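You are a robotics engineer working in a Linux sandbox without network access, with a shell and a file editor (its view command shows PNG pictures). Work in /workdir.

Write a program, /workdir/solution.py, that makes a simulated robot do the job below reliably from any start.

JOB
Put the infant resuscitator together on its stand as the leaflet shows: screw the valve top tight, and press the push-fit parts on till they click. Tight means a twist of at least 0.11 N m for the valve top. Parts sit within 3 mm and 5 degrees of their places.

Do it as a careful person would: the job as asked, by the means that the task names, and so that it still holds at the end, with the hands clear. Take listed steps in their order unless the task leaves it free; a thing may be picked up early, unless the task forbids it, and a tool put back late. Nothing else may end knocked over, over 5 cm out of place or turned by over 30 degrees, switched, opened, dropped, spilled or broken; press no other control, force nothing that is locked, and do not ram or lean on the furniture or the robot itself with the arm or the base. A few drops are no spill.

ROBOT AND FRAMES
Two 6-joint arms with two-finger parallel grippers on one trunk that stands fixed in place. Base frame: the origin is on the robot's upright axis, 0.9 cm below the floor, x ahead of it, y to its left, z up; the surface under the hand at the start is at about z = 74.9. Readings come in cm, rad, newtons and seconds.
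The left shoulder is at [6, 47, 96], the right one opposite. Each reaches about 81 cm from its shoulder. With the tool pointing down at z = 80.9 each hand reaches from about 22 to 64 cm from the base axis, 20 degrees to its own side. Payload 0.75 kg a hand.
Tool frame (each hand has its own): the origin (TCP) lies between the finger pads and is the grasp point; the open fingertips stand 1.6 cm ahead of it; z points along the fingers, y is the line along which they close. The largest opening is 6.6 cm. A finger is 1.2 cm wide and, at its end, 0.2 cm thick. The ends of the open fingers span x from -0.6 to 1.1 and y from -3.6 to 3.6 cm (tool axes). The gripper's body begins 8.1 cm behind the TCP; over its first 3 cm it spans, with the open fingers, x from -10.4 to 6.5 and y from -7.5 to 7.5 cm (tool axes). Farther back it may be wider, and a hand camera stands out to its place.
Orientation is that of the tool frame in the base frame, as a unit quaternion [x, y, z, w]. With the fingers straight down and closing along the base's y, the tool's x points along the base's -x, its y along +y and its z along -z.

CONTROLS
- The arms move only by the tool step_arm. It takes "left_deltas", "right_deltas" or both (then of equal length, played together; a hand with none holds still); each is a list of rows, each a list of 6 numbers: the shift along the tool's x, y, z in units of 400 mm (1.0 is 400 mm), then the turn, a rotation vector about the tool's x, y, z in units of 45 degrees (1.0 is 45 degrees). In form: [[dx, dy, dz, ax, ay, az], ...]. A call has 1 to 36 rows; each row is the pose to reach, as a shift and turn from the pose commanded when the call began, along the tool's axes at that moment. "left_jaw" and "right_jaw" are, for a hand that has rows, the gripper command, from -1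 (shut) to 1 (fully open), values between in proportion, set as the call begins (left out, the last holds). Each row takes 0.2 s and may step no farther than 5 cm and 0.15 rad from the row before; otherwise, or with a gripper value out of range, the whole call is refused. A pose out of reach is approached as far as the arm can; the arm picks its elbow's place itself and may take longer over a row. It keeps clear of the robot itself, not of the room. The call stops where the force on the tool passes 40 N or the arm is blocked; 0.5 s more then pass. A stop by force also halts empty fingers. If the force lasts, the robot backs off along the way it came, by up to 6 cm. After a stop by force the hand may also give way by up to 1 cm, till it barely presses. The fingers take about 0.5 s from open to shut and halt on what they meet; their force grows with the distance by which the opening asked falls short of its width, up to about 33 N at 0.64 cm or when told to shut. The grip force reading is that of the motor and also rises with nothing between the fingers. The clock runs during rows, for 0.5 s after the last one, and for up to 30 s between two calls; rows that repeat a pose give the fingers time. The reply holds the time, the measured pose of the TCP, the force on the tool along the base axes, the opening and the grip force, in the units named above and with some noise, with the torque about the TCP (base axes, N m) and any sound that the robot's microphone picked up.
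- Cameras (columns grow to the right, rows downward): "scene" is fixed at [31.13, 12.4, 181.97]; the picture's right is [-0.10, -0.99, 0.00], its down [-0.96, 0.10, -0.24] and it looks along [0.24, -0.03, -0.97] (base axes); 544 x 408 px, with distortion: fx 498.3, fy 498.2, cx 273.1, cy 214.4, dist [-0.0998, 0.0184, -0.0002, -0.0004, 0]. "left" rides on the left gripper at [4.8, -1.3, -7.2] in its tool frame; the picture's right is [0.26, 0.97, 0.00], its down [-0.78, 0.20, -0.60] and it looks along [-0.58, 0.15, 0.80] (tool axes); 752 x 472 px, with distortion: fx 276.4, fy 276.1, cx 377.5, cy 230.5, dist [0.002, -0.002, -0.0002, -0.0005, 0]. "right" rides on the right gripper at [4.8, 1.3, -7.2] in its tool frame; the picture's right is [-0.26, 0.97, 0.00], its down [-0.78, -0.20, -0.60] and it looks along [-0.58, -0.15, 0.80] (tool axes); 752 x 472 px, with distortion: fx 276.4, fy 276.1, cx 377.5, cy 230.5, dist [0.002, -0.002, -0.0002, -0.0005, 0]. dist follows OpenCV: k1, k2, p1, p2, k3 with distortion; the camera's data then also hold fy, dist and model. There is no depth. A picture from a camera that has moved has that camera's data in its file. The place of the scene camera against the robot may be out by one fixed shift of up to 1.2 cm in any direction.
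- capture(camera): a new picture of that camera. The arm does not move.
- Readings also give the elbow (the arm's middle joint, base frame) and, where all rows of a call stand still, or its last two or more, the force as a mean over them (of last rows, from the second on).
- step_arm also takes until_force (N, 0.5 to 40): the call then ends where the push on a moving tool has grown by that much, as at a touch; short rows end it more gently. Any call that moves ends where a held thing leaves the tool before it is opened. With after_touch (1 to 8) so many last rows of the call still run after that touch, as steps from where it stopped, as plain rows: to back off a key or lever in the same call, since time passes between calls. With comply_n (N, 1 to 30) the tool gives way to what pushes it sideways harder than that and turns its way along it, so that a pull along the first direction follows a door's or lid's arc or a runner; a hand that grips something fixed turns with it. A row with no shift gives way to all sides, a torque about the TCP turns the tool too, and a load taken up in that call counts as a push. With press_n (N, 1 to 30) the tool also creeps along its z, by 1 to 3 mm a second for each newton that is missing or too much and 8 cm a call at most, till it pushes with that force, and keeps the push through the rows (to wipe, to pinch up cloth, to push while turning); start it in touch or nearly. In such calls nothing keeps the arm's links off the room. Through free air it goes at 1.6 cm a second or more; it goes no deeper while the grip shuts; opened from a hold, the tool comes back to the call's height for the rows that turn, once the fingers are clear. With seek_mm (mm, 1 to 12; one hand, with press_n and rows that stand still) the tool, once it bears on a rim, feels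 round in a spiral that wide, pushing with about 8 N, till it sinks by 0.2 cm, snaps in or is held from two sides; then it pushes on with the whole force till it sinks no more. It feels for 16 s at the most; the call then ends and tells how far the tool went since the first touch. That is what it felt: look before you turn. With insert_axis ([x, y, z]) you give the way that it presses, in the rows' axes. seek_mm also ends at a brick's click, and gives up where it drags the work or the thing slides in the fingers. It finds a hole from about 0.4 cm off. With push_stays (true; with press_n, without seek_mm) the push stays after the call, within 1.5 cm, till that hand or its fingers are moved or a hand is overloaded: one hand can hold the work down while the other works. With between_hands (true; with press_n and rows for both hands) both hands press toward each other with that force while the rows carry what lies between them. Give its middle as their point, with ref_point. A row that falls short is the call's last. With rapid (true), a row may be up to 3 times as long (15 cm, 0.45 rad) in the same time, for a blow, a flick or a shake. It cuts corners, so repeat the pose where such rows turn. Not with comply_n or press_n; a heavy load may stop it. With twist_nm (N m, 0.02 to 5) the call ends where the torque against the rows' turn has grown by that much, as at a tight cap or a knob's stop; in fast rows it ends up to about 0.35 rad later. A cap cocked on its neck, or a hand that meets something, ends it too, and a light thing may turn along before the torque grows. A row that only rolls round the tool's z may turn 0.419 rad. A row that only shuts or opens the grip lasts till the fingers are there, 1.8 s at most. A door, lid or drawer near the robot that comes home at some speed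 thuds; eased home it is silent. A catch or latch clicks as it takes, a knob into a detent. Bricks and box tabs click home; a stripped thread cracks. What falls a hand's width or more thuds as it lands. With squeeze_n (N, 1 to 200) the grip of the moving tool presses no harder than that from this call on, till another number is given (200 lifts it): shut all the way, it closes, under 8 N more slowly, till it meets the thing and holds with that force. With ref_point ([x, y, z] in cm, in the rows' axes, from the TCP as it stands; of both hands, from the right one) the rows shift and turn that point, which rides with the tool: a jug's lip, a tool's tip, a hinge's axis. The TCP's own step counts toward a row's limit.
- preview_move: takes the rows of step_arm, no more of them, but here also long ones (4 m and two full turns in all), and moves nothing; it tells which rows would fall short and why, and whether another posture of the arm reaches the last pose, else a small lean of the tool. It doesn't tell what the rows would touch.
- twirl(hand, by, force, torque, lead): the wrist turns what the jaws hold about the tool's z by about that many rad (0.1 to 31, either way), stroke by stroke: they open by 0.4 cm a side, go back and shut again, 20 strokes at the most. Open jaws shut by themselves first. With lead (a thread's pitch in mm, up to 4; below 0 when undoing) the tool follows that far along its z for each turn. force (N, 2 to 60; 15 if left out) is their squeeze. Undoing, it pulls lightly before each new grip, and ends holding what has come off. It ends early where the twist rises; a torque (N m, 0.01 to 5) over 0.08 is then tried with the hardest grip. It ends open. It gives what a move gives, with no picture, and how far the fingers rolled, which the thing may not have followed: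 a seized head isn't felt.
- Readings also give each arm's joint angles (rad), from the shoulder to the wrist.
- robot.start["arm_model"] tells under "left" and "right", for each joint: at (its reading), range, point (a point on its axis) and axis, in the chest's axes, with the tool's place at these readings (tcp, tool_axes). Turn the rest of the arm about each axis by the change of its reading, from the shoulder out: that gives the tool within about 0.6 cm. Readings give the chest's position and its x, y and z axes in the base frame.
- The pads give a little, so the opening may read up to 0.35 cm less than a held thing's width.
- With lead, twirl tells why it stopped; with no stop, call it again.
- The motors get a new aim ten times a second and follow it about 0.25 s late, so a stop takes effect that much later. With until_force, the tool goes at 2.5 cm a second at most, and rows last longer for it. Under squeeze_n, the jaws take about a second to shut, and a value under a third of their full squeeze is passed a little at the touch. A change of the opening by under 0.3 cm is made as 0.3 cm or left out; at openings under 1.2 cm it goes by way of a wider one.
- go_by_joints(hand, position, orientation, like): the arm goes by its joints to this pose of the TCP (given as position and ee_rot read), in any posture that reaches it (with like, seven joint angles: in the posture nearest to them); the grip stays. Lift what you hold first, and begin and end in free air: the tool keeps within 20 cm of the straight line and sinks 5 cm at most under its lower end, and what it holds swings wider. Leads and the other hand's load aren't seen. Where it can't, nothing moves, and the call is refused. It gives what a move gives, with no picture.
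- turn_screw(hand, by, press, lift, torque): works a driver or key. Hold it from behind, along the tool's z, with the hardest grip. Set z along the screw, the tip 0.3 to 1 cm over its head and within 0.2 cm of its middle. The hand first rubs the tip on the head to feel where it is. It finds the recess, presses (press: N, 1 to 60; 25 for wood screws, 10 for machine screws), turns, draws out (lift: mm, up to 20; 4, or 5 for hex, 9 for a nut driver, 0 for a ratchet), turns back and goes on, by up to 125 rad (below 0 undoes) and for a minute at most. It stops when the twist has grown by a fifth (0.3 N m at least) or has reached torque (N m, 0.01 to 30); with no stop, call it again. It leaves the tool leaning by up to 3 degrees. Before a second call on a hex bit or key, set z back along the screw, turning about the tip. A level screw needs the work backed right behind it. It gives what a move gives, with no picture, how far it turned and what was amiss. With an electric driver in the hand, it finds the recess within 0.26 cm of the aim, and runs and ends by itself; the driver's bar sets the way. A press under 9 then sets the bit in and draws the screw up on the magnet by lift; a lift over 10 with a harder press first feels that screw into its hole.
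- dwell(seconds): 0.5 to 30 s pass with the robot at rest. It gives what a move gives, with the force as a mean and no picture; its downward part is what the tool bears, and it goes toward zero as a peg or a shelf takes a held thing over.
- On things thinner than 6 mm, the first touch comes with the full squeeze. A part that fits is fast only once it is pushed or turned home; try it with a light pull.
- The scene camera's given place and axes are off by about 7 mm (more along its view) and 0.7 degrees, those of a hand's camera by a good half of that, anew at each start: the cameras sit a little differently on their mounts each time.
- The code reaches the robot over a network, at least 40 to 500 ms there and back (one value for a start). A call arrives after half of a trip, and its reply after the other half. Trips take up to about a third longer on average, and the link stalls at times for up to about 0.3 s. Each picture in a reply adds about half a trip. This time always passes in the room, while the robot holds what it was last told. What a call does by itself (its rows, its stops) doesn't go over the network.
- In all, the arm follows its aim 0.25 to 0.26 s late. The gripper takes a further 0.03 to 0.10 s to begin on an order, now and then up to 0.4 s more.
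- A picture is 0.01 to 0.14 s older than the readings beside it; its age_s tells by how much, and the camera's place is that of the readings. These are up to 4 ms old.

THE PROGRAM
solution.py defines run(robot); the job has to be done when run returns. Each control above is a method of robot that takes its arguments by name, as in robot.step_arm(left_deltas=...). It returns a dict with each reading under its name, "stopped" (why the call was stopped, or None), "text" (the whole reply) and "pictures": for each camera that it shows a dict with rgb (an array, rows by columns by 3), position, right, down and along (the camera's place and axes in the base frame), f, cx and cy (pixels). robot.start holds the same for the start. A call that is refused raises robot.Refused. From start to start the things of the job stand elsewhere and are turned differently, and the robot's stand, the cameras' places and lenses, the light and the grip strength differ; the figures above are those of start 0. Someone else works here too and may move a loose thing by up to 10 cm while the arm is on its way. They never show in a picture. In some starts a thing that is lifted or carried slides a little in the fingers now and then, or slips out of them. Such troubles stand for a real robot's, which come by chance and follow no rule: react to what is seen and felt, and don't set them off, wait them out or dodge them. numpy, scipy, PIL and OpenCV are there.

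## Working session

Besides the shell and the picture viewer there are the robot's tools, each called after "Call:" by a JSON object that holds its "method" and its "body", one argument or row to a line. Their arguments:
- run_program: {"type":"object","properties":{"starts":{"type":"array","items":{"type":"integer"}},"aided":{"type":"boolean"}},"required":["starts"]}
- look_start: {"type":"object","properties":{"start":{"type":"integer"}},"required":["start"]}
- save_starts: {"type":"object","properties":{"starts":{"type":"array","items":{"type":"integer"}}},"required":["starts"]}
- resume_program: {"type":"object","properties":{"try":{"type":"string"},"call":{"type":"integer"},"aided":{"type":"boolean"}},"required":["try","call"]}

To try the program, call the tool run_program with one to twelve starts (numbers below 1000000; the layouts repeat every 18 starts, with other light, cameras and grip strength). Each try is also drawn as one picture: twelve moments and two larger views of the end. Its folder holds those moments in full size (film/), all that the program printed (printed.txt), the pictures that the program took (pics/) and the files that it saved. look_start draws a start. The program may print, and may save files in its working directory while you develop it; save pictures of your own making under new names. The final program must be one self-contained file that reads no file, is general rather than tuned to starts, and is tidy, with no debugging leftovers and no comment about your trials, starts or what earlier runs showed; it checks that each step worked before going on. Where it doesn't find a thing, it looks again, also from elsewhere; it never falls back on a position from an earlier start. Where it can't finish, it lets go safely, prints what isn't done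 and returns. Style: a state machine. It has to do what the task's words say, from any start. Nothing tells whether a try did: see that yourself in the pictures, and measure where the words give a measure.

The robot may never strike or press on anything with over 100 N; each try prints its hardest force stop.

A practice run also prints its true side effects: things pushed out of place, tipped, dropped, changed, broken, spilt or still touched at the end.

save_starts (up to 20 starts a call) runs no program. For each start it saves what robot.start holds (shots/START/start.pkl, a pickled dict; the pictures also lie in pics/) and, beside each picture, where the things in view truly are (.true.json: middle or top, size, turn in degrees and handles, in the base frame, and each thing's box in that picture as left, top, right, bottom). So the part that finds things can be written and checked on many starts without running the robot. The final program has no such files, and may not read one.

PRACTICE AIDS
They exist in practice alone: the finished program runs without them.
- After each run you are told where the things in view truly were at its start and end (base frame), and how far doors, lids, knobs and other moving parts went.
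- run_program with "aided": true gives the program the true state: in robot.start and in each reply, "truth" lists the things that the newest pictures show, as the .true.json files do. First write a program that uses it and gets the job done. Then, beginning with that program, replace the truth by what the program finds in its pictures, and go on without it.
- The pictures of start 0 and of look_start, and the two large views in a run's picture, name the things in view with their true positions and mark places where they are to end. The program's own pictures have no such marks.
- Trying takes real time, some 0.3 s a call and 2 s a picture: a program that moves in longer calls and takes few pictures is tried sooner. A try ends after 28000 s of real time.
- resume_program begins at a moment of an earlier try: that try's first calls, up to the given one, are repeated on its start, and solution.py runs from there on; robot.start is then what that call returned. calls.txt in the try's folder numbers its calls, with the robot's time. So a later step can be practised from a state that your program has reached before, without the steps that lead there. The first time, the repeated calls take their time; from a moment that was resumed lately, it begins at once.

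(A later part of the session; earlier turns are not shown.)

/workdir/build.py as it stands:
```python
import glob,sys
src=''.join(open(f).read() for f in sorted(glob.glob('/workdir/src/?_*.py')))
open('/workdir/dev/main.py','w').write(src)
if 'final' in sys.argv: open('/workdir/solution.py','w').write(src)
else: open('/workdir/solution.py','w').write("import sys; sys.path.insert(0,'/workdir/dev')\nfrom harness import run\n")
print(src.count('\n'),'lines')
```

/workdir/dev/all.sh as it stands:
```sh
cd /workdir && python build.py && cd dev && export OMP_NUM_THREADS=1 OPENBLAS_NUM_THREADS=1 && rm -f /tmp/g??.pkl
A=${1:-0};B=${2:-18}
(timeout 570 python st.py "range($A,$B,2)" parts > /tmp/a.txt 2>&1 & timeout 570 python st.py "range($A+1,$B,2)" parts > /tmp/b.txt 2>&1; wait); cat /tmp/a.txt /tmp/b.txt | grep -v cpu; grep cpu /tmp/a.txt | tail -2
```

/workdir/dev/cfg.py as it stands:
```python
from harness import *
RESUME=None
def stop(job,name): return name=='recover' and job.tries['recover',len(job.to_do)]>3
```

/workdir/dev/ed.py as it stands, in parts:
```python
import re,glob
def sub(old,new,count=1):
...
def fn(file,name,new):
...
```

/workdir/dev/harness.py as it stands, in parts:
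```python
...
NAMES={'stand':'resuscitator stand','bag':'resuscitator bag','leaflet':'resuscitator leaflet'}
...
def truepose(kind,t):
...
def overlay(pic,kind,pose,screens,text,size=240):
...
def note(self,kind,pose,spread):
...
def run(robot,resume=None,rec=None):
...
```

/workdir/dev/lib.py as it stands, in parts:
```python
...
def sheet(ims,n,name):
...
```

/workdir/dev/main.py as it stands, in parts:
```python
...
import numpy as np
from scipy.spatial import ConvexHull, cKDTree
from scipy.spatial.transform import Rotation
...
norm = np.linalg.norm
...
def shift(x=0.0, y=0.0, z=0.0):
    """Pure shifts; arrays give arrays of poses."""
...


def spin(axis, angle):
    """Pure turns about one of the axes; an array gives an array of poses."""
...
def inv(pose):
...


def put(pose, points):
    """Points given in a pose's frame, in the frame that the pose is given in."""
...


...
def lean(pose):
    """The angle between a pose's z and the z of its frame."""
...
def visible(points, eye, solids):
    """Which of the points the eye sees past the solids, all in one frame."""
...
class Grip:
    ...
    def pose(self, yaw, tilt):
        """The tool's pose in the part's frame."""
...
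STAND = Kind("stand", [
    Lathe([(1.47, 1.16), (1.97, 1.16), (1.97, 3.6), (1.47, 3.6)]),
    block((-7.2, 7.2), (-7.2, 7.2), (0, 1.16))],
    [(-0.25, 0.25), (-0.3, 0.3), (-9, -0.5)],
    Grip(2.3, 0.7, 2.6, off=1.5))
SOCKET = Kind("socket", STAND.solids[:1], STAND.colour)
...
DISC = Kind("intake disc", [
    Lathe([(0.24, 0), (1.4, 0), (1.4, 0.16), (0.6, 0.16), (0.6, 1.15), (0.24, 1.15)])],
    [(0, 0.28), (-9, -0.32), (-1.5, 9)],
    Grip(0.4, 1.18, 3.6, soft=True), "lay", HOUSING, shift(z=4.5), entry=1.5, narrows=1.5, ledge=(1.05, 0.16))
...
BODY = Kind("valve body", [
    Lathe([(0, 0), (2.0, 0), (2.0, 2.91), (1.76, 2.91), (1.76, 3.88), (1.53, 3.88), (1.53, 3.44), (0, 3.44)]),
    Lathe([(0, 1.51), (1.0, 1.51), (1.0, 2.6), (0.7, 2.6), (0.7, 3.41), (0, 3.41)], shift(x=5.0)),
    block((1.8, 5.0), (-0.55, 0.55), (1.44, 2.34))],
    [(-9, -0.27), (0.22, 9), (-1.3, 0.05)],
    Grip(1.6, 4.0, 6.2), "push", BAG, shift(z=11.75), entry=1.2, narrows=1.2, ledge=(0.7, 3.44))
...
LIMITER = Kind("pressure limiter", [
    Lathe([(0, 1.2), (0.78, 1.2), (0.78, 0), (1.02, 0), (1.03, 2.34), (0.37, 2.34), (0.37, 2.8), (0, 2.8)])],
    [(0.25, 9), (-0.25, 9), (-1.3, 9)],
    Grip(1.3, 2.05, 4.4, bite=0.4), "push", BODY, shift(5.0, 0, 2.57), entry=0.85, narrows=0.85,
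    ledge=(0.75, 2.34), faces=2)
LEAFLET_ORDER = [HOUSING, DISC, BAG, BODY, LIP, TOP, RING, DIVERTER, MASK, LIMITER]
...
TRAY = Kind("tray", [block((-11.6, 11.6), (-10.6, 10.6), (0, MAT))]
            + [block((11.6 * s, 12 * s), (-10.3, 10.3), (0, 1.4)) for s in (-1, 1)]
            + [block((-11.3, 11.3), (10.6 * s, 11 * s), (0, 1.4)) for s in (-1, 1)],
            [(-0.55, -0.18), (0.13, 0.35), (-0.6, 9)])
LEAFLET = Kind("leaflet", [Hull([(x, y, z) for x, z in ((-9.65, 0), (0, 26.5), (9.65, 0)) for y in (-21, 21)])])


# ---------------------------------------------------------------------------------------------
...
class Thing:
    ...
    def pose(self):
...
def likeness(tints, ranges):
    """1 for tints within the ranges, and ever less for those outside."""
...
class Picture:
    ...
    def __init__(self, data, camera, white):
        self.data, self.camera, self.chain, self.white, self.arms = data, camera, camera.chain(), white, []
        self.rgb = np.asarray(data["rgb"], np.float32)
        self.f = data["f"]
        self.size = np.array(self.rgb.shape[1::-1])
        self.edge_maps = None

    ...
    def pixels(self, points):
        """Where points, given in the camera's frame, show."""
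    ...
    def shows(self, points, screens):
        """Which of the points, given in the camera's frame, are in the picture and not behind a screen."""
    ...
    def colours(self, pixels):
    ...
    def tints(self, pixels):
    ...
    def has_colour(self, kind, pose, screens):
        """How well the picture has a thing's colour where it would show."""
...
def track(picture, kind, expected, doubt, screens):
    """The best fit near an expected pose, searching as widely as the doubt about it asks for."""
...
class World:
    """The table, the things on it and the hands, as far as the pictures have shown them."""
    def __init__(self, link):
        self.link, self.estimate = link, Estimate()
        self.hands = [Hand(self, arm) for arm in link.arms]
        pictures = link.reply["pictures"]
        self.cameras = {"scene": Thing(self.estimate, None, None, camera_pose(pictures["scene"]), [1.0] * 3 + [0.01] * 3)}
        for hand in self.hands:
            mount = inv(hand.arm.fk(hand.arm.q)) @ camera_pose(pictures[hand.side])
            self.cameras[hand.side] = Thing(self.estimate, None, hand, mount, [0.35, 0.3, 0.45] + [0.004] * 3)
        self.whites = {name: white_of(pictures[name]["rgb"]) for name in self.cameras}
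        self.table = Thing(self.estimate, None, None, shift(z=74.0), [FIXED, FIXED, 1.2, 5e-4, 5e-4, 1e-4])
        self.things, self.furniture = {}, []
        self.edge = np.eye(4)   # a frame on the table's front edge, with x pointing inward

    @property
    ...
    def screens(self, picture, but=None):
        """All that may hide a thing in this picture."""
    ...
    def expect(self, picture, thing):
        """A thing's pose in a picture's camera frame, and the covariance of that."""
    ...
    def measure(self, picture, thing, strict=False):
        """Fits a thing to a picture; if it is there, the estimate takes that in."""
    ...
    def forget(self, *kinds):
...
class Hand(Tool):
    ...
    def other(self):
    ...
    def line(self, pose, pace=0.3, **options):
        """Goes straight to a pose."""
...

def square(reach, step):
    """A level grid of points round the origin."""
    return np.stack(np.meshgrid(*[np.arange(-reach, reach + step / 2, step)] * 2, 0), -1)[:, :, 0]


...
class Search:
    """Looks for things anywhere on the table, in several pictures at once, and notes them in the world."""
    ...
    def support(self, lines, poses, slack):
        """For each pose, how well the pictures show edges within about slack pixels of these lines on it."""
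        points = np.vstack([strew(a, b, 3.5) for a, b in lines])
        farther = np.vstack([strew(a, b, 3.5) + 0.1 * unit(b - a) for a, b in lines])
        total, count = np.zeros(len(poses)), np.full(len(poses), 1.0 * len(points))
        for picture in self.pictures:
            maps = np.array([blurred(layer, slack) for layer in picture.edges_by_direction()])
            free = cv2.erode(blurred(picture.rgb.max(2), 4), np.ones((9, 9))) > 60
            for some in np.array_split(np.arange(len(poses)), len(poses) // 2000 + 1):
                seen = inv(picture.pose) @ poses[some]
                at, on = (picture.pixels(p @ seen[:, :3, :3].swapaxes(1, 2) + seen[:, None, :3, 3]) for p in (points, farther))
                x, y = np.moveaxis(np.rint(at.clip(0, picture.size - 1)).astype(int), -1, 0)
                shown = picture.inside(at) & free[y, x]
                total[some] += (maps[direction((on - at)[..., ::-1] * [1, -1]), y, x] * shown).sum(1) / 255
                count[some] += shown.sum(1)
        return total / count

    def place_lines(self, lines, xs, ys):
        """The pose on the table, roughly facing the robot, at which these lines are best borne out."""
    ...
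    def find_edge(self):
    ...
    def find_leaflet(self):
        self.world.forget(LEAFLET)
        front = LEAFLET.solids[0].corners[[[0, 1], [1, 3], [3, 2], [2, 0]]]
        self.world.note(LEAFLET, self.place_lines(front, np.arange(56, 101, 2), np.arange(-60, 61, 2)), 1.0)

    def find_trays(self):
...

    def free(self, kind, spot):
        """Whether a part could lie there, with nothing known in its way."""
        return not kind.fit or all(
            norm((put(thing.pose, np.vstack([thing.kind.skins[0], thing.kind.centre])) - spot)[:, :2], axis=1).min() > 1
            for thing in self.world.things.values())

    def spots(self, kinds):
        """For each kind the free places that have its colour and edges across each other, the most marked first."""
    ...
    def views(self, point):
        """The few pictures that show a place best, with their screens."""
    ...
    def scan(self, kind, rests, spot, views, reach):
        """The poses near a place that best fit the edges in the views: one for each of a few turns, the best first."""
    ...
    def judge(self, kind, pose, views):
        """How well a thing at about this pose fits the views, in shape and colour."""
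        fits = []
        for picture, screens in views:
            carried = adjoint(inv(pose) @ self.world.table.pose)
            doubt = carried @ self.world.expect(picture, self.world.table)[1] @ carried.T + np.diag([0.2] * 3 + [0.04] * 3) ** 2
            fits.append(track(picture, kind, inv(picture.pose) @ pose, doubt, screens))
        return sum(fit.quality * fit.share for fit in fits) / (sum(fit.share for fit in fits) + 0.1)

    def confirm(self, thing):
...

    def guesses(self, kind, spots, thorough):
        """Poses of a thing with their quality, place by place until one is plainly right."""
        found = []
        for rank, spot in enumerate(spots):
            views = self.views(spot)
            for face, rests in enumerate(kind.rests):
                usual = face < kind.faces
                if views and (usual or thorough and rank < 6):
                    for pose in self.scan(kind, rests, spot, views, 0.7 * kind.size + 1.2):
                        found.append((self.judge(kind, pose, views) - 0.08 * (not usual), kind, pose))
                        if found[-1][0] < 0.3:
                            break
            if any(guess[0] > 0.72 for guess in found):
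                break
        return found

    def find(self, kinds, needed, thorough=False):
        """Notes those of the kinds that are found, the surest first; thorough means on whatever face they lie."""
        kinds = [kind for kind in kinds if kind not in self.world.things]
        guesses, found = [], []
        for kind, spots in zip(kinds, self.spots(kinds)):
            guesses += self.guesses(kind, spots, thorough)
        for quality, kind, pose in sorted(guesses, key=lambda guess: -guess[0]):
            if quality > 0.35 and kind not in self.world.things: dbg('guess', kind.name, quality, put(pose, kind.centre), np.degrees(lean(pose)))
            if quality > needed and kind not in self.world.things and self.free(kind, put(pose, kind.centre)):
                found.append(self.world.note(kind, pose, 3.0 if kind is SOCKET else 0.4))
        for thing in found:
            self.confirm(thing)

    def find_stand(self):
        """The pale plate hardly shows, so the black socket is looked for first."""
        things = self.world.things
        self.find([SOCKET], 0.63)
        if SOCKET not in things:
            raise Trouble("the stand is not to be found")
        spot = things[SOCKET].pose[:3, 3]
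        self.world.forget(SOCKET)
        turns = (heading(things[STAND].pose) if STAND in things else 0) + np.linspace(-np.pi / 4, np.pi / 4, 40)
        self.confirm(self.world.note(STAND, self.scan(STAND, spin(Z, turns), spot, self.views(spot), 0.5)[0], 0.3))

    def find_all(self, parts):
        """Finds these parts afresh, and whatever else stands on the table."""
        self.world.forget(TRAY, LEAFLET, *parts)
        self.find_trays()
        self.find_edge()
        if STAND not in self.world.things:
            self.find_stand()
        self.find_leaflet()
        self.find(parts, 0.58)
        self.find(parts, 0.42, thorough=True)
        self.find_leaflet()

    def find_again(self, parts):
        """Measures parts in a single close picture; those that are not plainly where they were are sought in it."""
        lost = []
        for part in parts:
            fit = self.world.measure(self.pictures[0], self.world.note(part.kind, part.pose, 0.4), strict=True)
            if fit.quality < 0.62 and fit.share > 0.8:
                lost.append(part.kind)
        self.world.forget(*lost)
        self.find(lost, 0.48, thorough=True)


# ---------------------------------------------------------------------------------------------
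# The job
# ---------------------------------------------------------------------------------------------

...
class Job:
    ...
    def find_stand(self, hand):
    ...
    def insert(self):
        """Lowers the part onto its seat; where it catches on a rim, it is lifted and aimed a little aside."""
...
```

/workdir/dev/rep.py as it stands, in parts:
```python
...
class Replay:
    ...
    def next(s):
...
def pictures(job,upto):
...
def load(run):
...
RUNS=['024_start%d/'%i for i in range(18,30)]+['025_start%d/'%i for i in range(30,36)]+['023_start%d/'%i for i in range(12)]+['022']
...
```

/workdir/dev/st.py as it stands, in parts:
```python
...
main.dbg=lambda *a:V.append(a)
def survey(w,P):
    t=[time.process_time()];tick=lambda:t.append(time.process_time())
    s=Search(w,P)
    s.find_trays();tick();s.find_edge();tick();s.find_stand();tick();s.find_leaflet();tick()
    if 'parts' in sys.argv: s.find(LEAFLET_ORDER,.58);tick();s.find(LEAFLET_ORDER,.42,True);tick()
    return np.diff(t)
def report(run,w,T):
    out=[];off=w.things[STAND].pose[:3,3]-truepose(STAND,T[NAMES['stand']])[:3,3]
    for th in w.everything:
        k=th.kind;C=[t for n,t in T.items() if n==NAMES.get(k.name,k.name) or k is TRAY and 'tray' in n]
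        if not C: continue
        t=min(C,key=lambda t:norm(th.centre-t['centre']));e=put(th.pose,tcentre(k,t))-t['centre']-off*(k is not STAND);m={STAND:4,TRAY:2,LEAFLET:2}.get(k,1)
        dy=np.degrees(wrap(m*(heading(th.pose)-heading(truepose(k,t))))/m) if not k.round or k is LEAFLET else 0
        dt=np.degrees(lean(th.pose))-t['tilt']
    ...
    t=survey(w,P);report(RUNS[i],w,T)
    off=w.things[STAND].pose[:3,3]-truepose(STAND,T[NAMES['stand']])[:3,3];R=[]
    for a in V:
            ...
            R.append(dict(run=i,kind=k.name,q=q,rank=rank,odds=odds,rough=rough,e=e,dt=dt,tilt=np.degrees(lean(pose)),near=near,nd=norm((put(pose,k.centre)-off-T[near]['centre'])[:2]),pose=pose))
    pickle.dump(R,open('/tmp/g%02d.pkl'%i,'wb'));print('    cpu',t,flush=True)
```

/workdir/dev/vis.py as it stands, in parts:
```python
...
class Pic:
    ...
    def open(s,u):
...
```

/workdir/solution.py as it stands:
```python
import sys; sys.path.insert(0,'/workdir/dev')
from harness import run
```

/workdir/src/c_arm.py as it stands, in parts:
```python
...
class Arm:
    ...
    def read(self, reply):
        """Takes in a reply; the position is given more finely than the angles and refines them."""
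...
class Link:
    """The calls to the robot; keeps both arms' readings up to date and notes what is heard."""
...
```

```bash
cd /workdir/dev && python - <<'E'
s=open('st.py').read()
a=s.index('def survey');b=s.index('def report')
s=s[:a]+'''def survey(w,P):
    t=time.process_time();Search(w,P).find_all(LEAFLET_ORDER);return time.process_time()-t
'''+s[b:]
a=s.index("    off=w.things[STAND].pose[:3,3]-truepose(STAND,T[NAMES['stand']])[:3,3];R=[]")
s=s[:a]+"    print('    cpu',t,flush=True)\n"
open('st.py','w').write(s)
E
cat > t1.py <<'E'
import sys,os;sys.path.insert(0,'/workdir/dev');import rep
r=rep.Replay(rep.RUNS[17]);os.makedirs('/tmp/dry',exist_ok=True);os.chdir('/tmp/dry')
from harness import *
import cfg;cfg.stop=lambda j,n:n=='calibrate'
run(r)
import resource;print(resource.getrusage(0).ru_maxrss/1000)
E
OMP_NUM_THREADS=1 python t1.py; grep -v " see " /tmp/dry/log.txt | cut -c1-150; bash all.sh
```

```text
309.748
0 STATE survey intake housing t 0 cpu 0
7 STATE search intake housing t 17 cpu 1
30    found tray [54.5 22.  74.4] tilt 0
30    found tray [ 36.5  -32.    73.09] tilt 0
30    dbg guess socket 0.86 [ 55.93 -12.57  74.86] 0.0
30    found socket [ 55.93 -12.57  74.86] tilt 0
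30    found stand [ 57.56 -11.96  75.67] tilt 0 true [57.4, -11.7, 75.0] 0
30    found leaflet [ 74.33 -38.63  82.11] tilt 0 true [73.7, -39.0, 86.5] 0
30    dbg guess exhaust diverter 0.83 [ 40.76 -23.84  74.88] 0.0
30    found exhaust diverter [ 40.76 -23.84  74.88] tilt 0 true [40.3, -24.1, 74.8] 0
30    dbg guess pressure limiter 0.81 [ 39.94 -30.51  75.11] 89.76
30    found pressure limiter [ 39.94 -30.51  75.11] tilt 90 true [39.8, -30.2, 75.0] 90
30    dbg guess lip valve 0.8 [ 53.2 -44.1  74.5] 0.0
30    found lip valve [ 53.2 -44.1  74.5] tilt 0 true [52.9, -44.1, 74.5] 0
30    dbg guess membrane ring 0.77 [ 56.02 -34.13  73.81] 0.0
30    found membrane ring [ 56.02 -34.13  73.81] tilt 0 true [55.8, -33.9, 73.7] 0
30    dbg guess face mask 0.77 [ 42.01 -37.69  76.08] 0.0
30    found face mask [ 42.01 -37.69  76.08] tilt 0 true [41.5, -37.4, 76.0] 0
30    dbg guess bag 0.76 [57.9  30.7  77.16] 90.15
30    found bag [57.9  30.7  77.16] tilt 90 true [58.4, 30.4, 77.1] 90
30    dbg guess intake disc 0.75 [46.79 30.99 74.65] 0.0
30    found intake disc [46.79 30.99 74.65] tilt 0 true [47.1, 30.8, 74.6] 0
30    dbg guess intake housing 0.74 [46.04 19.44 77.05] 0.0
30    found intake housing [46.04 19.44 77.05] tilt 0 true [46.4, 19.2, 77.0] 0
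30    dbg guess valve body 0.68 [56.52 15.27 76.02] 0.0
30    found valve body [56.52 15.27 76.02] tilt 0 true [56.8, 17.1, 76.0] 0
30    dbg guess valve top 0.68 [ 34.43 -31.57  76.55] 0.0
30    found valve top [ 34.43 -31.57  76.55] tilt 0 true [34.3, -31.1, 76.5] 0
30    found leaflet [ 78.96 -40.29  82.06] tilt 0 true [73.7, -39.0, 86.5] 0
30 STATE calibrate intake housing t 63 cpu 33
30 END cpu 33
2169 lines
start18/ edge 30 4/0
start20/ edge 27 -14/-12
start22/ edge 28 11/0
start24/ edge 34 -14/-23
start26/ edge 29 -2/-1
start28/ edge 25 -5/-13
start30/ edge 29 13/0
start32/ edge 26 -1/-6
start34/ edge 28 -2/9
start19/ edge 26 -6/-1
start21/ edge 27 -9/-10
start23/ aflet [ 5.2 -0.4 -0.1] 2  edge 25 -9/-3
start25/ edge 27 14/0
start27/ tray [-0.4  0.8 -0. ] 0  edge 17 -10/-6 MISSING pressure limiter
start29/ edge 31 -4/0
start31/ e top [ 23.2 -10.1  -0.8] 0  aflet [ 0.5  1.3 -0. ] 1  edge 33 -5/-11
start33/ edge 28 -4/-17
start35/ aflet [ 5.  -1.4 -0. ] 2  edge 30 -15/-19
    cpu 54.163260542000046
    cpu 53.80165192700002
```

```bash
cd /workdir/dev && cat > t1.py <<'E'
from st import *
ims=[]
for i in (17,5,13):
    job,P,T=load(RUNS[i]);w=job.world;s=Search(w,P);s.find_trays();s.find_edge();s.find_stand()
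    off=w.things[STAND].pose[:3,3]-truepose(STAND,T[NAMES['stand']])[:3,3]
    L=shift(*off)@truepose(LEAFLET,T[NAMES['leaflet']])
    if L[0,0]<0:L=L@spin(Z,np.pi)
    v,u=np.mgrid[1.15:-.3:-.004,24:-24:-.1]
    pts=put(L,np.dstack([-9.65*(1-v),u,26.5*v]))
    for p in (P[0],P[8],P[9]):
        im=p.colours(p.pixels(put(inv(p.pose),pts))).clip(0,255).astype(np.uint8)
        for t in np.arange(0,1.01,.1):y=int((1.15-t)/.004);cv2.line(im,(0,y),(12,y),(255,0,0))
        for t in range(-21,22,7):x=int((24-t)*10);cv2.line(im,(x,0),(x,12),(255,0,0))
        ims.append(im)
lib.sheet(ims,3,'a')
E
python t1.py
```

```text
(no output)
```

View /workdir/view/a.png

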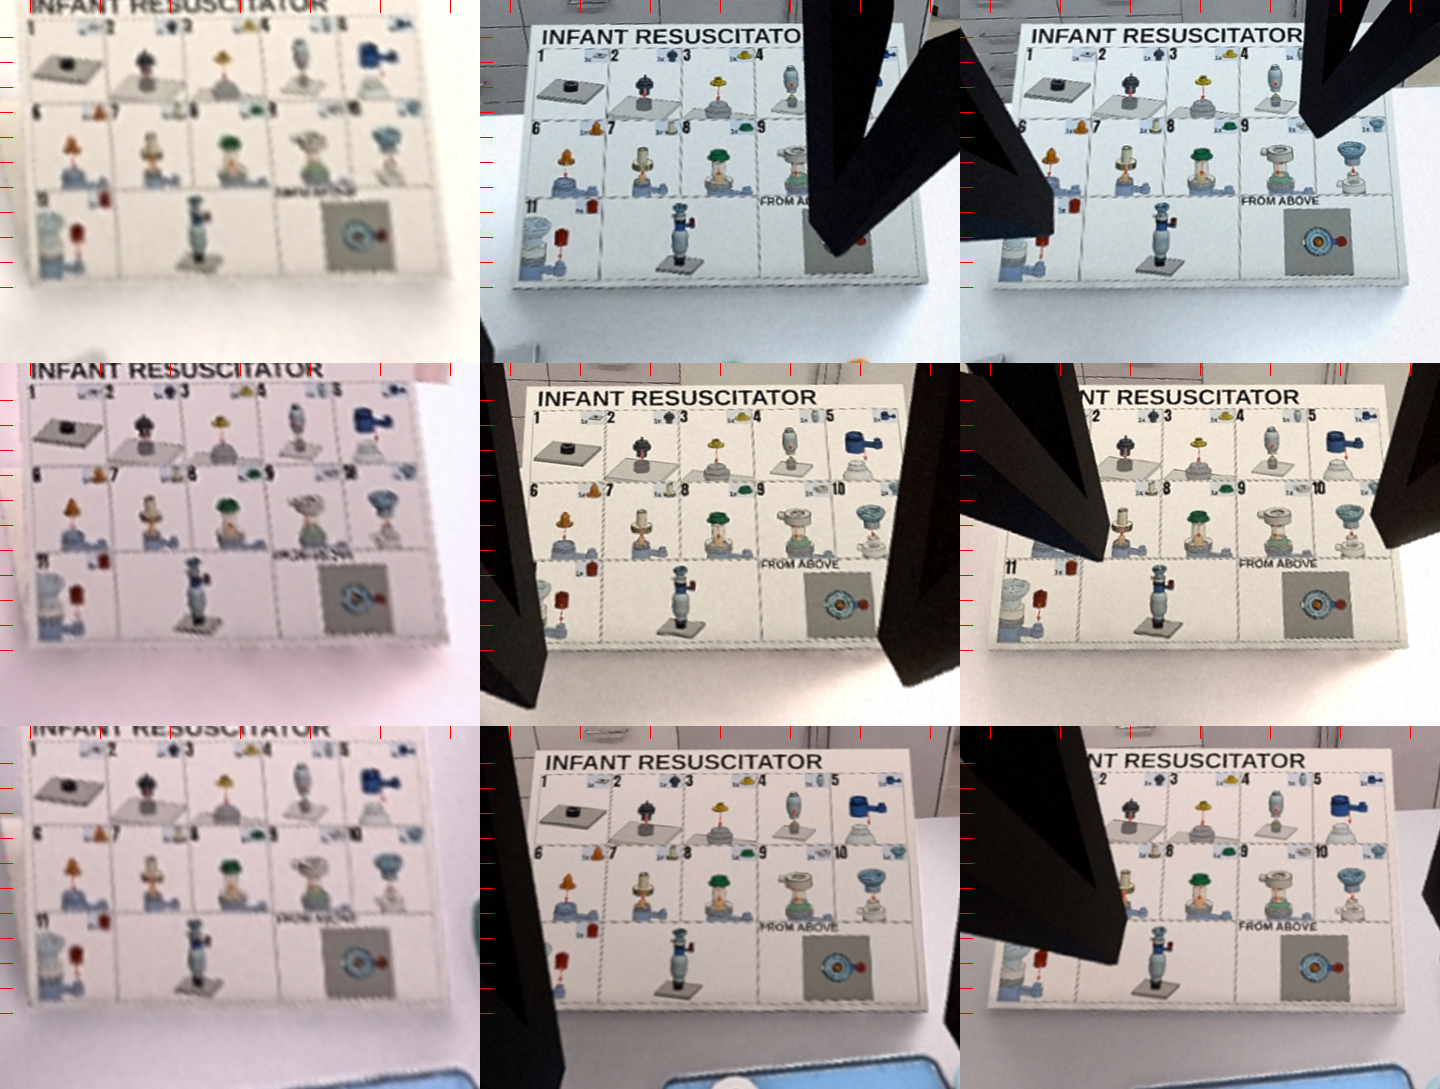

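```bash
cd /workdir/dev && python - <<'E'
from ed import *
sub("((-9.65, 0), (0, 26.5), (9.65, 0))","((-9.65, 0), (3.75, 26.5), (9.65, 0))")
E
cd .. && python build.py && cd dev && sed -i 's/-9.65\*(1-v)/-9.65+13.4*v/; s/for i in (17,5,13)/for i in (17,5)/' t1.py && python t1.py && sed -i "s/    print('    cpu',t,flush=True)/    print('    cpu',t,flush=True)\n    for a in V if 'v' in sys.argv else []: print(*[np.round(x,2) if isinstance(x,float) else x for x in a])/" st.py && export OMP_NUM_THREADS=1 && (python st.py '[9,5]' parts v > /tmp/a.txt & python st.py '[13,17]' parts v > /tmp/b.txt; wait); head -24 /tmp/a.txt; head -18 /tmp/b.txt; grep -h start /tmp/a.txt /tmp/b.txt
```

```text
2169 lines
start27/ tray [-0.4  0.8 -0. ] 0  edge 17 -10/-6 MISSING pressure limiter
    cpu 78.300631925
guess socket 0.85 [47.58 -3.12 75.57] 0.0
guess lip valve 0.85 [ 23.2  -11.65  74.42] 0.0
guess face mask 0.78 [ 39.26 -41.69  75.19] 0.0
guess exhaust diverter 0.75 [ 40.11 -19.64  74.79] 0.0
guess valve top 0.73 [ 30.73 -21.07  76.46] 0.0
guess membrane ring 0.71 [ 30.27 -33.23  74.52] 0.0
guess intake housing 0.67 [32.19 29.89 76.97] 0.0
guess intake disc 0.6 [47.79 33.99 74.57] 0.0
guess bag 0.58 [63.95 16.3  76.28] 90.15
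guess valve body 0.54 [43.32 25.77 75.93] 0.0
guess pressure limiter 0.38 [ 45.49 -34.51  74.22] 89.76
guess pressure limiter 0.35 [ 45.94 -34.81  74.22] 89.76
guess valve body 0.53 [43.32 25.77 76.12] 0.0
guess pressure limiter 0.42 [ 45.44 -34.31  74.75] 146.17
guess pressure limiter 0.42 [ 45.89 -34.76  74.41] 89.76
guess pressure limiter 0.4 [ 45.59 -34.46  74.41] 89.76
start23/ edge 25 -9/-3
    cpu 59.13725291099999
guess socket 0.87 [ 50.28 -10.87  74.91] 0.0
guess exhaust diverter 0.85 [ 44.51 -32.29  74.84] 0.0
guess pressure limiter 0.83 [ 51.39 -34.01  75.06] 89.76
guess lip valve 0.79 [ 52.85 -41.6   74.46] 0.0
start31/ edge 33 -5/-11
    cpu 32.519072885
guess socket 0.76 [56.98 -3.97 75.92] 0.0
guess bag 0.81 [58.05 33.45 77.58] 90.15
guess exhaust diverter 0.8 [ 58.86 -28.89  75.29] 0.0
guess pressure limiter 0.78 [ 51.29 -25.71  75.52] 89.76
guess lip valve 0.75 [ 56.7  -20.65  74.92] 0.0
guess intake housing 0.75 [48.24 29.14 77.47] 0.0
guess membrane ring 0.74 [ 53.52 -39.28  75.02] 0.0
guess valve body 0.7 [47.22 17.22 76.43] 0.0
guess face mask 0.68 [ 55.11 -48.19  75.69] 0.0
guess intake disc 0.68 [66.14 23.29 74.27] 0.0
guess valve top 0.61 [ 45.43 -33.57  76.96] 0.0
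start35/ aflet [ 1.3 -0.4 -0. ] 1  edge 30 -15/-19
    cpu 29.919307675999995
guess socket 0.86 [ 55.93 -12.57  74.86] 0.0
guess exhaust diverter 0.83 [ 40.76 -23.84  74.88] 0.0
guess pressure limiter 0.81 [ 39.94 -30.51  75.11] 89.76
start27/ tray [-0.4  0.8 -0. ] 0  edge 17 -10/-6 MISSING pressure limiter
start23/ edge 25 -9/-3
start31/ edge 33 -5/-11
start35/ aflet [ 1.3 -0.4 -0. ] 1  edge 30 -15/-19
```

View /workdir/view/a.png

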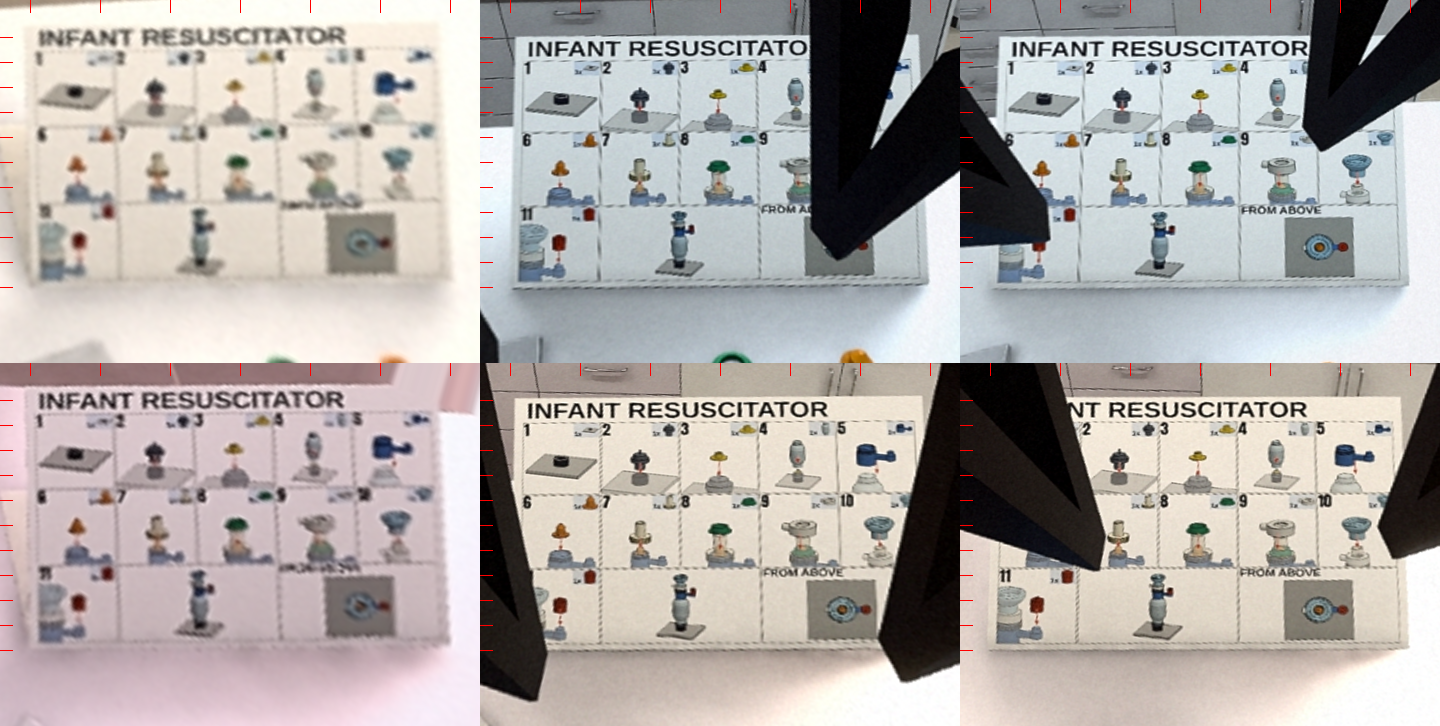

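```bash
cd /workdir/dev && python - <<'E'
from ed import *
sub("(3.75, 26.5)","(4.2, 26.5)")
sub('''        front = LEAFLET.solids[0].corners[[[0, 1], [1, 3], [3, 2], [2, 0]]]
        self.world.note(LEAFLET, self.place_lines(front, np''','''        foot, top = LEAFLET.solids[0].corners[:4].reshape(2, 2, 3)
        lines = [*zip(foot, top), *(foot + share * (top - foot) for share in LEAFLET_RULES)]
        self.world.note(LEAFLET, self.place_lines(lines, np''')
sub('''for y in (-21, 21)])])
''','''for y in (-21, 21)])])
LEAFLET_RULES = (0, 0.335, 0.625, 0.915, 1)     # how far up its face the edges and printed lines run
''')
E
cd .. && python build.py && cd dev && cat > t1.py <<'E'
from st import *
import harness
main.dbg=lambda *a:None;World.measure=harness._measure;World.note=harness._note;Link.call=harness._call;Link.picture=harness._pic
job,P,T=load(RUNS[9]);w=job.world;s=Search(w,P);s.find_trays();s.find_edge();s.find_stand();s.find_leaflet();ims=[]
for k in (LIMITER,BODY,DISC):
    G=s.guesses(k,list(s.spots([k]))[0][:3],False);q,_,pose=max(G,key=lambda g:g[0])
    for p,sc in s.views(put(pose,k.centre)):
        f=track(p,k,inv(p.pose)@pose,np.diag([.3]*3+[.04]*3)**2,sc)
        pts=k.skins[0];pts=put(f.pose,pts[visible(pts,inv(f.pose)[:3,3],k.solids)])
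        print(k.name,p.name,f.quality,p.has_colour(k,f.pose,sc),np.median(p.tints(p.pixels(pts)[None])[0],0),p.white)
        ims.append(harness.overlay(p,k,f.pose,sc,p.name))
lib.sheet(ims,6,'a')
E
python t1.py
```

```text
2171 lines
pressure limiter 24r 0.8444832891373306 0.9490983641450877 [ 0.67 -0.28 -0.43] [ 0.02 -0.02  5.39]
pressure limiter 28r 0.08019393030522132 0.0862471207618417 [ 0.83 -0.44 -0.79] [ 0.02 -0.02  5.39]
pressure limiter 22r 0.24862883693919605 0.28810672206439214 [ 0.82 -0.38 -0.47] [ 0.02 -0.02  5.39]
valve body 13l 0.5194176976394163 1.0 [-0.4   0.31 -0.3 ] [ 0.14 -0.06  5.25]
valve body 11l 0.5984832222835459 1.0 [-0.48  0.35 -0.37] [ 0.14 -0.06  5.25]
valve body 17l 0.5543094361730244 1.0 [-0.47  0.34 -0.35] [ 0.14 -0.06  5.25]
intake disc 13l 0.5910678230243195 1.0 [ 0.14 -0.74 -0.  ] [ 0.14 -0.06  5.25]
intake disc 17l 0.5836723714189989 1.0 [ 0.12 -0.65  0.06] [ 0.14 -0.06  5.25]
intake disc 11l 0.6389072750241411 1.0 [ 0.14 -0.85  0.02] [ 0.14 -0.06  5.25]
```

View /workdir/view/a.png

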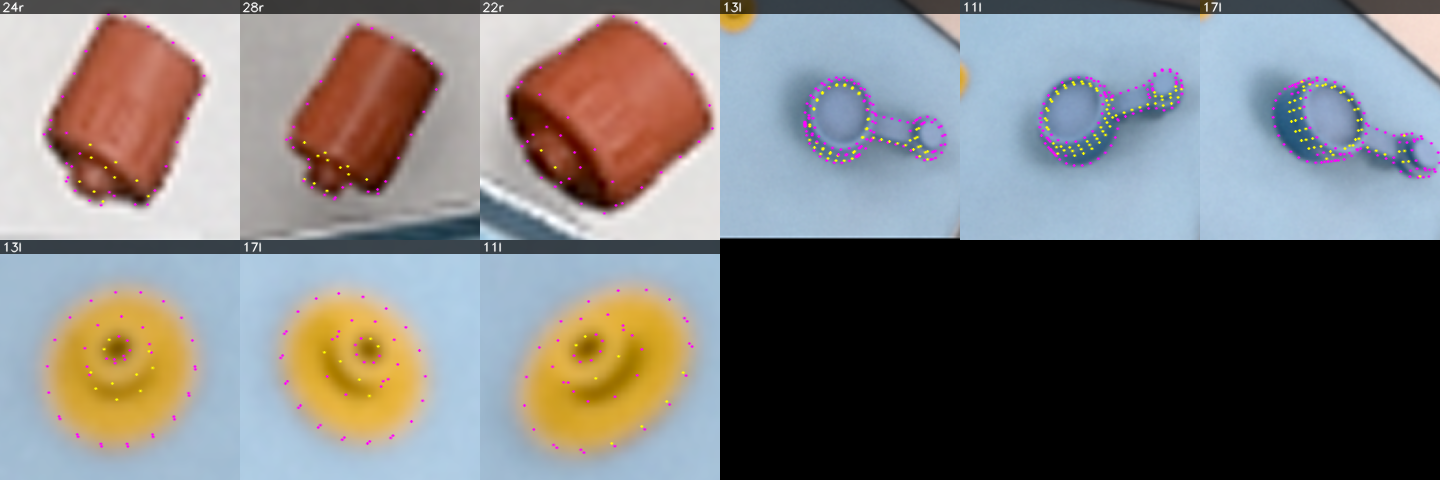

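```bash
cd /workdir/dev && cat > col2.py <<'E'
from st import *
out=[]
for i in eval(sys.argv[1]):
    job,P,T=load(RUNS[i]);w=job.world;s=Search(w,P);t=time.process_time();s.find_all(LEAFLET_ORDER);report(RUNS[i],w,T);sys.stdout.flush()
    for th in w.everything:
        k=th.kind
        if not k.colour: continue
        for p in P:
            sc=w.screens(p,th);c=k.colour;k.colour=None;f=track(p,k,*w.expect(p,th),sc);k.colour=c
            if f.share>.8 and f.quality>.45:
                pts=k.skins[0];pts=put(f.pose,pts[visible(pts,inv(f.pose)[:3,3],k.solids)]);pts=pts[p.shows(pts,sc)]
                out.append((i,k.name,p.name[-1],f.quality,*np.median(p.tints(p.pixels(pts)[None])[0],0)))
    pickle.dump(out,open(sys.argv[2],'wb'))
E
python - <<'E'
from ed import *
sub("[(0.25, 9), (-0.25, 9), (-1.3, 9)]","[(0.3, 9), (-0.55, 9), (-1.3, 9)]")
E
cd .. && python build.py && cd dev; export OMP_NUM_THREADS=1; (python col2.py 'range(0,31,2)' /tmp/c0.pkl parts > /tmp/a.txt 2>&1 & python col2.py 'range(1,31,2)' /tmp/c1.pkl parts > /tmp/b.txt 2>&1; wait); cat /tmp/a.txt /tmp/b.txt
```

```text
2171 lines
Still running in the background as job /tmp/bash_jobs.1000/7f58860d3780 (pid 5775).
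```

```bash
cd /workdir/dev && cat /tmp/a.txt /tmp/b.txt | grep -vE "^(start[0-9]+/)? edge [0-9]+ [-0-9/]+$"; cat /tmp/a.txt /tmp/b.txt | wc -l; grep -hE "start(9|27)/" /tmp/?.txt; python - <<'E'
import pickle,numpy as np,main
np.set_printoptions(precision=2,suppress=True,linewidth=200)
R=pickle.load(open('/tmp/c0.pkl','rb'))+pickle.load(open('/tmp/c1.pkl','rb'))
K={k.name:k for k in vars(main).values() if isinstance(k,main.Kind)}
for n in dict.fromkeys(r[1] for r in R):
    A=np.array([r[3:] for r in R if r[1]==n]);l=main.likeness(A[:,1:],K[n].colour)
    M=np.array([np.median([r[3:] for r in R if r[1]==n and r[0]==i and r[2]==c],0) for i,c in {(r[0],r[2]) for r in R if r[1]==n}])
    print(n.ljust(17),len(A),K[n].colour,'like<.8: %d min %.2f'%((l<.8).sum(),l.min()));print('     ',*['%.2f..%.2f (%.2f+-%.2f)'%(A[:,j].min(),A[:,j].max(),M[:,j].mean(),M[:,j].std()) for j in (1,2,3,0)])
E
```

```text
start18/ e top [31.6 34.8 -0.8] 0  edge 30 4/0
start2/ e top [26.  13.9 -0.8] 0  edge 27 -14/-12
start27/ tray [-0.4  0.8 -0. ] -0  edge 17 -10/-6
start11/  disc [-0.1 -0.2 -0. ] 0 TILT180 edge 31 -4/-8
31
start27/ tray [-0.4  0.8 -0. ] -0  edge 17 -10/-6
start9/ edge 18 -0/-6
stand             112 [(-0.25, 0.25), (-0.3, 0.3), (-9, -0.5)] like<.8: 1 min 0.79
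      -0.26..0.11 (-0.02+-0.06) -0.10..0.27 (0.05+-0.07) -2.39..-0.30 (-1.22+-0.38) 0.45..0.83 (0.63+-0.09)
bag               129 [(-0.25, -0.06), (-0.02, 0.16), (-0.9, 9)] like<.8: 0 min 0.90
      -0.16..-0.02 (-0.11+-0.02) 0.01..0.11 (0.05+-0.02) -0.29..0.36 (0.09+-0.13) 0.45..0.86 (0.75+-0.07)
lip valve         134 [(0.28, 0.9), (-9, -0.15), (-1.4, 9)] like<.8: 8 min 0.02
      0.16..0.61 (0.42+-0.09) -1.29..0.06 (-0.45+-0.25) -0.44..0.13 (-0.09+-0.12) 0.55..0.92 (0.78+-0.09)
pressure limiter  133 [(0.3, 9), (-0.55, 9), (-1.3, 9)] like<.8: 0 min 1.00
      0.29..1.17 (0.66+-0.21) -0.43..0.49 (0.07+-0.17) -0.79..0.05 (-0.28+-0.16) 0.62..0.93 (0.82+-0.06)
exhaust diverter  138 [(-0.15, 0.05), (-0.08, 0.14), (-0.4, 9)] like<.8: 0 min 0.86
      -0.14..-0.03 (-0.07+-0.02) -0.01..0.19 (0.06+-0.03) -0.50..0.37 (0.00+-0.14) 0.67..0.96 (0.82+-0.05)
intake disc       141 [(0, 0.28), (-9, -0.32), (-1.5, 9)] like<.8: 1 min 0.09
      -0.01..0.26 (0.11+-0.06) -1.41..-0.13 (-0.63+-0.21) -0.46..0.33 (-0.02+-0.15) 0.49..0.91 (0.72+-0.08)
intake housing    130 [(-0.25, 0.03), (-0.02, 0.2), (-1.7, -0.15)] like<.8: 0 min 0.99
      -0.23..-0.02 (-0.11+-0.05) 0.02..0.20 (0.11+-0.04) -0.91..-0.12 (-0.49+-0.17) 0.53..0.83 (0.75+-0.05)
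membrane ring     126 [(-9, -0.3), (-9, 0.05), (-1.5, -0.05)] like<.8: 4 min 0.48
      -1.10..-0.20 (-0.68+-0.22) -0.46..0.08 (-0.22+-0.11) -0.89..-0.01 (-0.39+-0.16) 0.46..0.89 (0.72+-0.07)
valve body        131 [(-9, -0.27), (0.22, 9), (-1.3, 0.05)] like<.8: 0 min 0.81
      -0.90..-0.22 (-0.56+-0.12) 0.26..0.56 (0.40+-0.07) -0.52..0.09 (-0.24+-0.13) 0.49..0.81 (0.68+-0.07)
face mask         126 [(-0.42, -0.15), (0.02, 0.22), (-1.1, 9)] like<.8: 0 min 0.99
      -0.40..-0.14 (-0.24+-0.05) 0.01..0.22 (0.09+-0.04) -0.53..0.28 (-0.10+-0.14) 0.51..0.87 (0.70+-0.08)
tray              132 [(-0.55, -0.18), (0.13, 0.35), (-0.6, 9)] like<.8: 1 min 0.73
      -0.45..-0.19 (-0.33+-0.06) 0.06..0.34 (0.23+-0.04) -0.24..0.44 (0.11+-0.14) 0.47..0.76 (0.62+-0.06)
valve top         111 [(-0.12, 0.15), (-0.35, 0.05), (-0.9, 0.1)] like<.8: 0 min 0.96
      -0.12..-0.00 (-0.05+-0.02) -0.11..0.07 (-0.03+-0.04) -0.60..0.18 (-0.23+-0.11) 0.49..0.84 (0.67+-0.06)
```

```bash
cd /workdir/dev && cat > t1.py <<'E'
from st import *
rng=np.random.default_rng(0)
for i in range(0,31):
    job,P,T=load(RUNS[i]);w=job.world;out=[]
    for p in (P[0],P[3],P[-3]):
        px=rng.uniform(20,p.size-20,(2000,2));a=rng.uniform(0,6.3,2000);n=np.c_[np.cos(a),np.sin(a)]
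        offsets=np.arange(-3,3.01,.5);spots=px[:,None]+offsets[:,None]*n[:,None];sw=n[:,None,::-1]*[-1.2,1.2]
        line=sum(p.colours(spots+k*sw) for k in(-1,0,1))/3
        slope=12*norm(line[:,2:]-line[:,:-2],axis=2)/np.sqrt(line[:,1:-1].mean(2).clip(0)+30)
        ok=line.mean((1,2))>90;out.append('%4.1f'%np.median(slope[ok]))
    print(RUNS[i][4:],*out,end=' | ' if i%4!=3 else '\n')
E
python t1.py
```

```text
start18/  2.5  1.2  2.1 | start19/  1.0  1.2  2.5 | start20/  1.9  1.0  1.2 | start21/  1.3  1.9  1.1
start22/  1.0  1.9  1.8 | start23/  1.2  1.8  2.0 | start24/  2.5  1.6  1.1 | start25/  1.7  2.3  0.9
start26/  1.1  2.0  2.1 | start27/  1.5  1.2  1.9 | start28/  1.7  2.4  1.9 | start29/  1.0  1.5  1.1
start30/  1.1  2.1  1.2 | start31/  1.6  1.8  1.6 | start32/  1.4  1.7  1.4 | start33/  1.9  0.7  1.0
start34/  1.8  1.0  1.0 | start35/  1.4  0.9  2.1 | start0/  1.9  2.1  0.9 | start1/  1.7  1.1  1.5
start2/  1.0  0.9  1.0 | start3/  1.1  1.1  1.3 | start4/  1.3  0.9  0.9 | start5/  1.4  1.6  2.1
start6/  1.2  1.4  1.0 | start7/  1.0  0.9  0.8 | start8/  1.1  1.8  0.8 | start9/  1.1  1.0  1.1
start10/  1.3  1.2  1.4 | start11/  1.8  1.3  1.5 |   1.1  1.6  2.1 | 
```

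```bash
cd /workdir/dev && python - <<'E'
from ed import *
sub("[(0.3, 9), (-0.55, 9), (-1.3, 9)]","[(0.25, 9), (-0.7, 9), (-1.3, 9)]")
sub("[(0.28, 0.9), (-9, -0.15), (-1.4, 9)]","[(0.15, 9), (-9, 0.1), (-1.4, 9)]")
sub("[(0, 0.28), (-9, -0.32), (-1.5, 9)]","[(-0.1, 0.33), (-9, -0.22), (-1.5, 9)]")
sub("[(-9, -0.3), (-9, 0.05), (-1.5, -0.05)]","[(-9, -0.24), (-9, 0.07), (-1.5, 0)]")
sub("[(-9, -0.27), (0.22, 9), (-1.3, 0.05)]","[(-9, -0.22), (0.22, 9), (-1.3, 0.1)]")
sub("/ (sum(fit.share for fit in fits) + 0.1)","/ max(sum(fit.share for fit in fits), 0.6 * len(fits))")
fn('g','free','''
    def free(self, kind, spot):
        """Whether a part could lie there, with nothing known in its way."""
        return not kind.fit or all(
            norm((put(thing.pose, np.vstack([thing.kind.skins[0], thing.kind.centre])) - spot)[:, :2], axis=1).min() > 1
            for thing in self.world.everything if thing.kind is not TRAY)
''')
fn('g','guesses','''
    def guesses(self, kind, spots, thorough):
        """Where a thing may be, tried place by place until one is plainly right."""
        found = []
        for rank, spot in enumerate(spots):
            views = self.views(spot)
            misled = sum(norm(spot - place) < kind.size + 2 for place in self.world.false_leads[kind])
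            for face, rests in enumerate(kind.rests):
                unusual = face >= kind.faces
                if views and (not unusual or thorough and rank < 6):
                    for pose in self.scan(kind, rests, spot, views, 0.7 * kind.size + 1.2):
                        quality = self.judge(kind, pose, views) - 0.08 * unusual - 0.1 * misled
                        found.append(Guess(quality, kind, pose, put(pose, kind.centre)))
                        if quality < 0.3:
                            break
            if any(guess.quality > 0.74 for guess in found):
                break
        return found
''')
fn('g','find','''
    def find(self, kinds, needed, thorough=False):
        """Notes those of the kinds that are found, each at a place of its own; thorough means on any face."""
        kinds = [kind for kind in kinds if kind not in self.world.things]
        guesses = [guess for kind, spots in zip(kinds, self.spots(kinds)) for guess in self.guesses(kind, spots, thorough)]
        guesses.sort(key=lambda guess: -guess.quality)
        best, gain = {}, np.zeros((len(kinds), len(guesses)))
        for guess in guesses[::-1]:
            place = next(i for i, other in enumerate(guesses) if norm((other.centre - guess.centre)[:2]) < 2.5)
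            cell = kinds.index(guess.kind), place
            best[cell], gain[cell] = guess, max(guess.quality - 0.35, 0)
        found = []
        for guess in filter(None, map(best.get, zip(*linear_sum_assignment(gain, maximize=True)))):
            dbg('guess', guess.kind.name, guess.quality, guess.centre, np.degrees(lean(guess.pose)))
            if guess.quality > needed:
                found.append(self.world.note(guess.kind, guess.pose, 3.0 if guess.kind is SOCKET else 0.4))
        for thing in found:
            self.confirm(thing)
''')
sub("from scipy.spatial import ConvexHull","from scipy.optimize import linear_sum_assignment\nfrom scipy.spatial import ConvexHull")
sub('''

def square(reach, step):''','''Guess = collections.namedtuple("Guess", "quality kind pose centre")


def square(reach, step):''')
sub('''        self.things, self.furniture = {}, []
''','''        self.things, self.furniture = {}, []
        self.false_leads = collections.defaultdict(list)     # where a close look did not bear a kind out
''')
fn('g','find_again','''
    def find_again(self, parts):
        """Measures parts in a single close picture; those that are not plainly where they were are sought in it."""
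        lost = {}
        for part in parts:
            fit = self.world.measure(self.pictures[0], self.world.note(part.kind, part.pose, 0.4), strict=True)
            if fit.quality < 0.62 and fit.share > 0.8:
                lost[part.kind] = part.centre
        self.world.forget(*lost)
        self.find(lost, 0.48, thorough=True)
        for kind, place in lost.items():
            if kind not in self.world.things:
                self.world.false_leads[kind].append(place)
''')
sub("self.find(parts, 0.58)","self.find(parts, 0.6)")
sub("self.find([SOCKET], 0.63)","self.find([SOCKET], 0.65)")
sub("self.rgb = np.asarray(data[\"rgb\"], np.float32)\n","self.rgb = np.asarray(data[\"rgb\"], np.float32)\n")
E
cd .. && python build.py && cd dev; export OMP_NUM_THREADS=1; (python st.py '[0,9,20,3,12]' parts > /tmp/a.txt 2>&1 & python st.py '[29,13,14,15,1]' parts > /tmp/b.txt 2>&1; wait); cat /tmp/a.txt /tmp/b.txt; python -c "
import resource,main;print(resource.getrusage(0).ru_maxrss/1000)"; free -m
```

```text
2184 lines
start18/ edge 30 4/0
    cpu 45.861282542000005
start27/ tray [-0.4  0.7  0. ] -0  edge 17 -10/-6
    cpu 76.835531971
start2/ edge 27 -14/-12
    cpu 41.90469189999999
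start21/ edge 27 -9/-10
    cpu 36.05174068299999
start30/ edge 29 13/0
    cpu 52.874159641000006
start11/ edge 31 -4/-8
    cpu 29.660330134000002
start31/ edge 33 -5/-11
    cpu 36.39779861000001
start32/ edge 26 -1/-6
    cpu 50.55834688899999
start33/ edge 28 -4/-17
    cpu 35.485682018999995
start19/ edge 26 -6/-1
    cpu 36.34880516800001
96.636
               total        used        free      shared  buff/cache   available
Mem:            3984         388        3229          13         594        3595
Swap:              0           0           0
```

```bash
cd /workdir/dev && python - <<'E'
from ed import *
sub("len(poses) // 2000 + 1","len(poses) // 500 + 1")
E
cd .. && python build.py && (nohup sh -c 'while true; do free -m | awk "/Mem/{print \$3}"; sleep 5; done' > /tmp/mem.txt 2>&1 &)
```

```text
2184 lines
```

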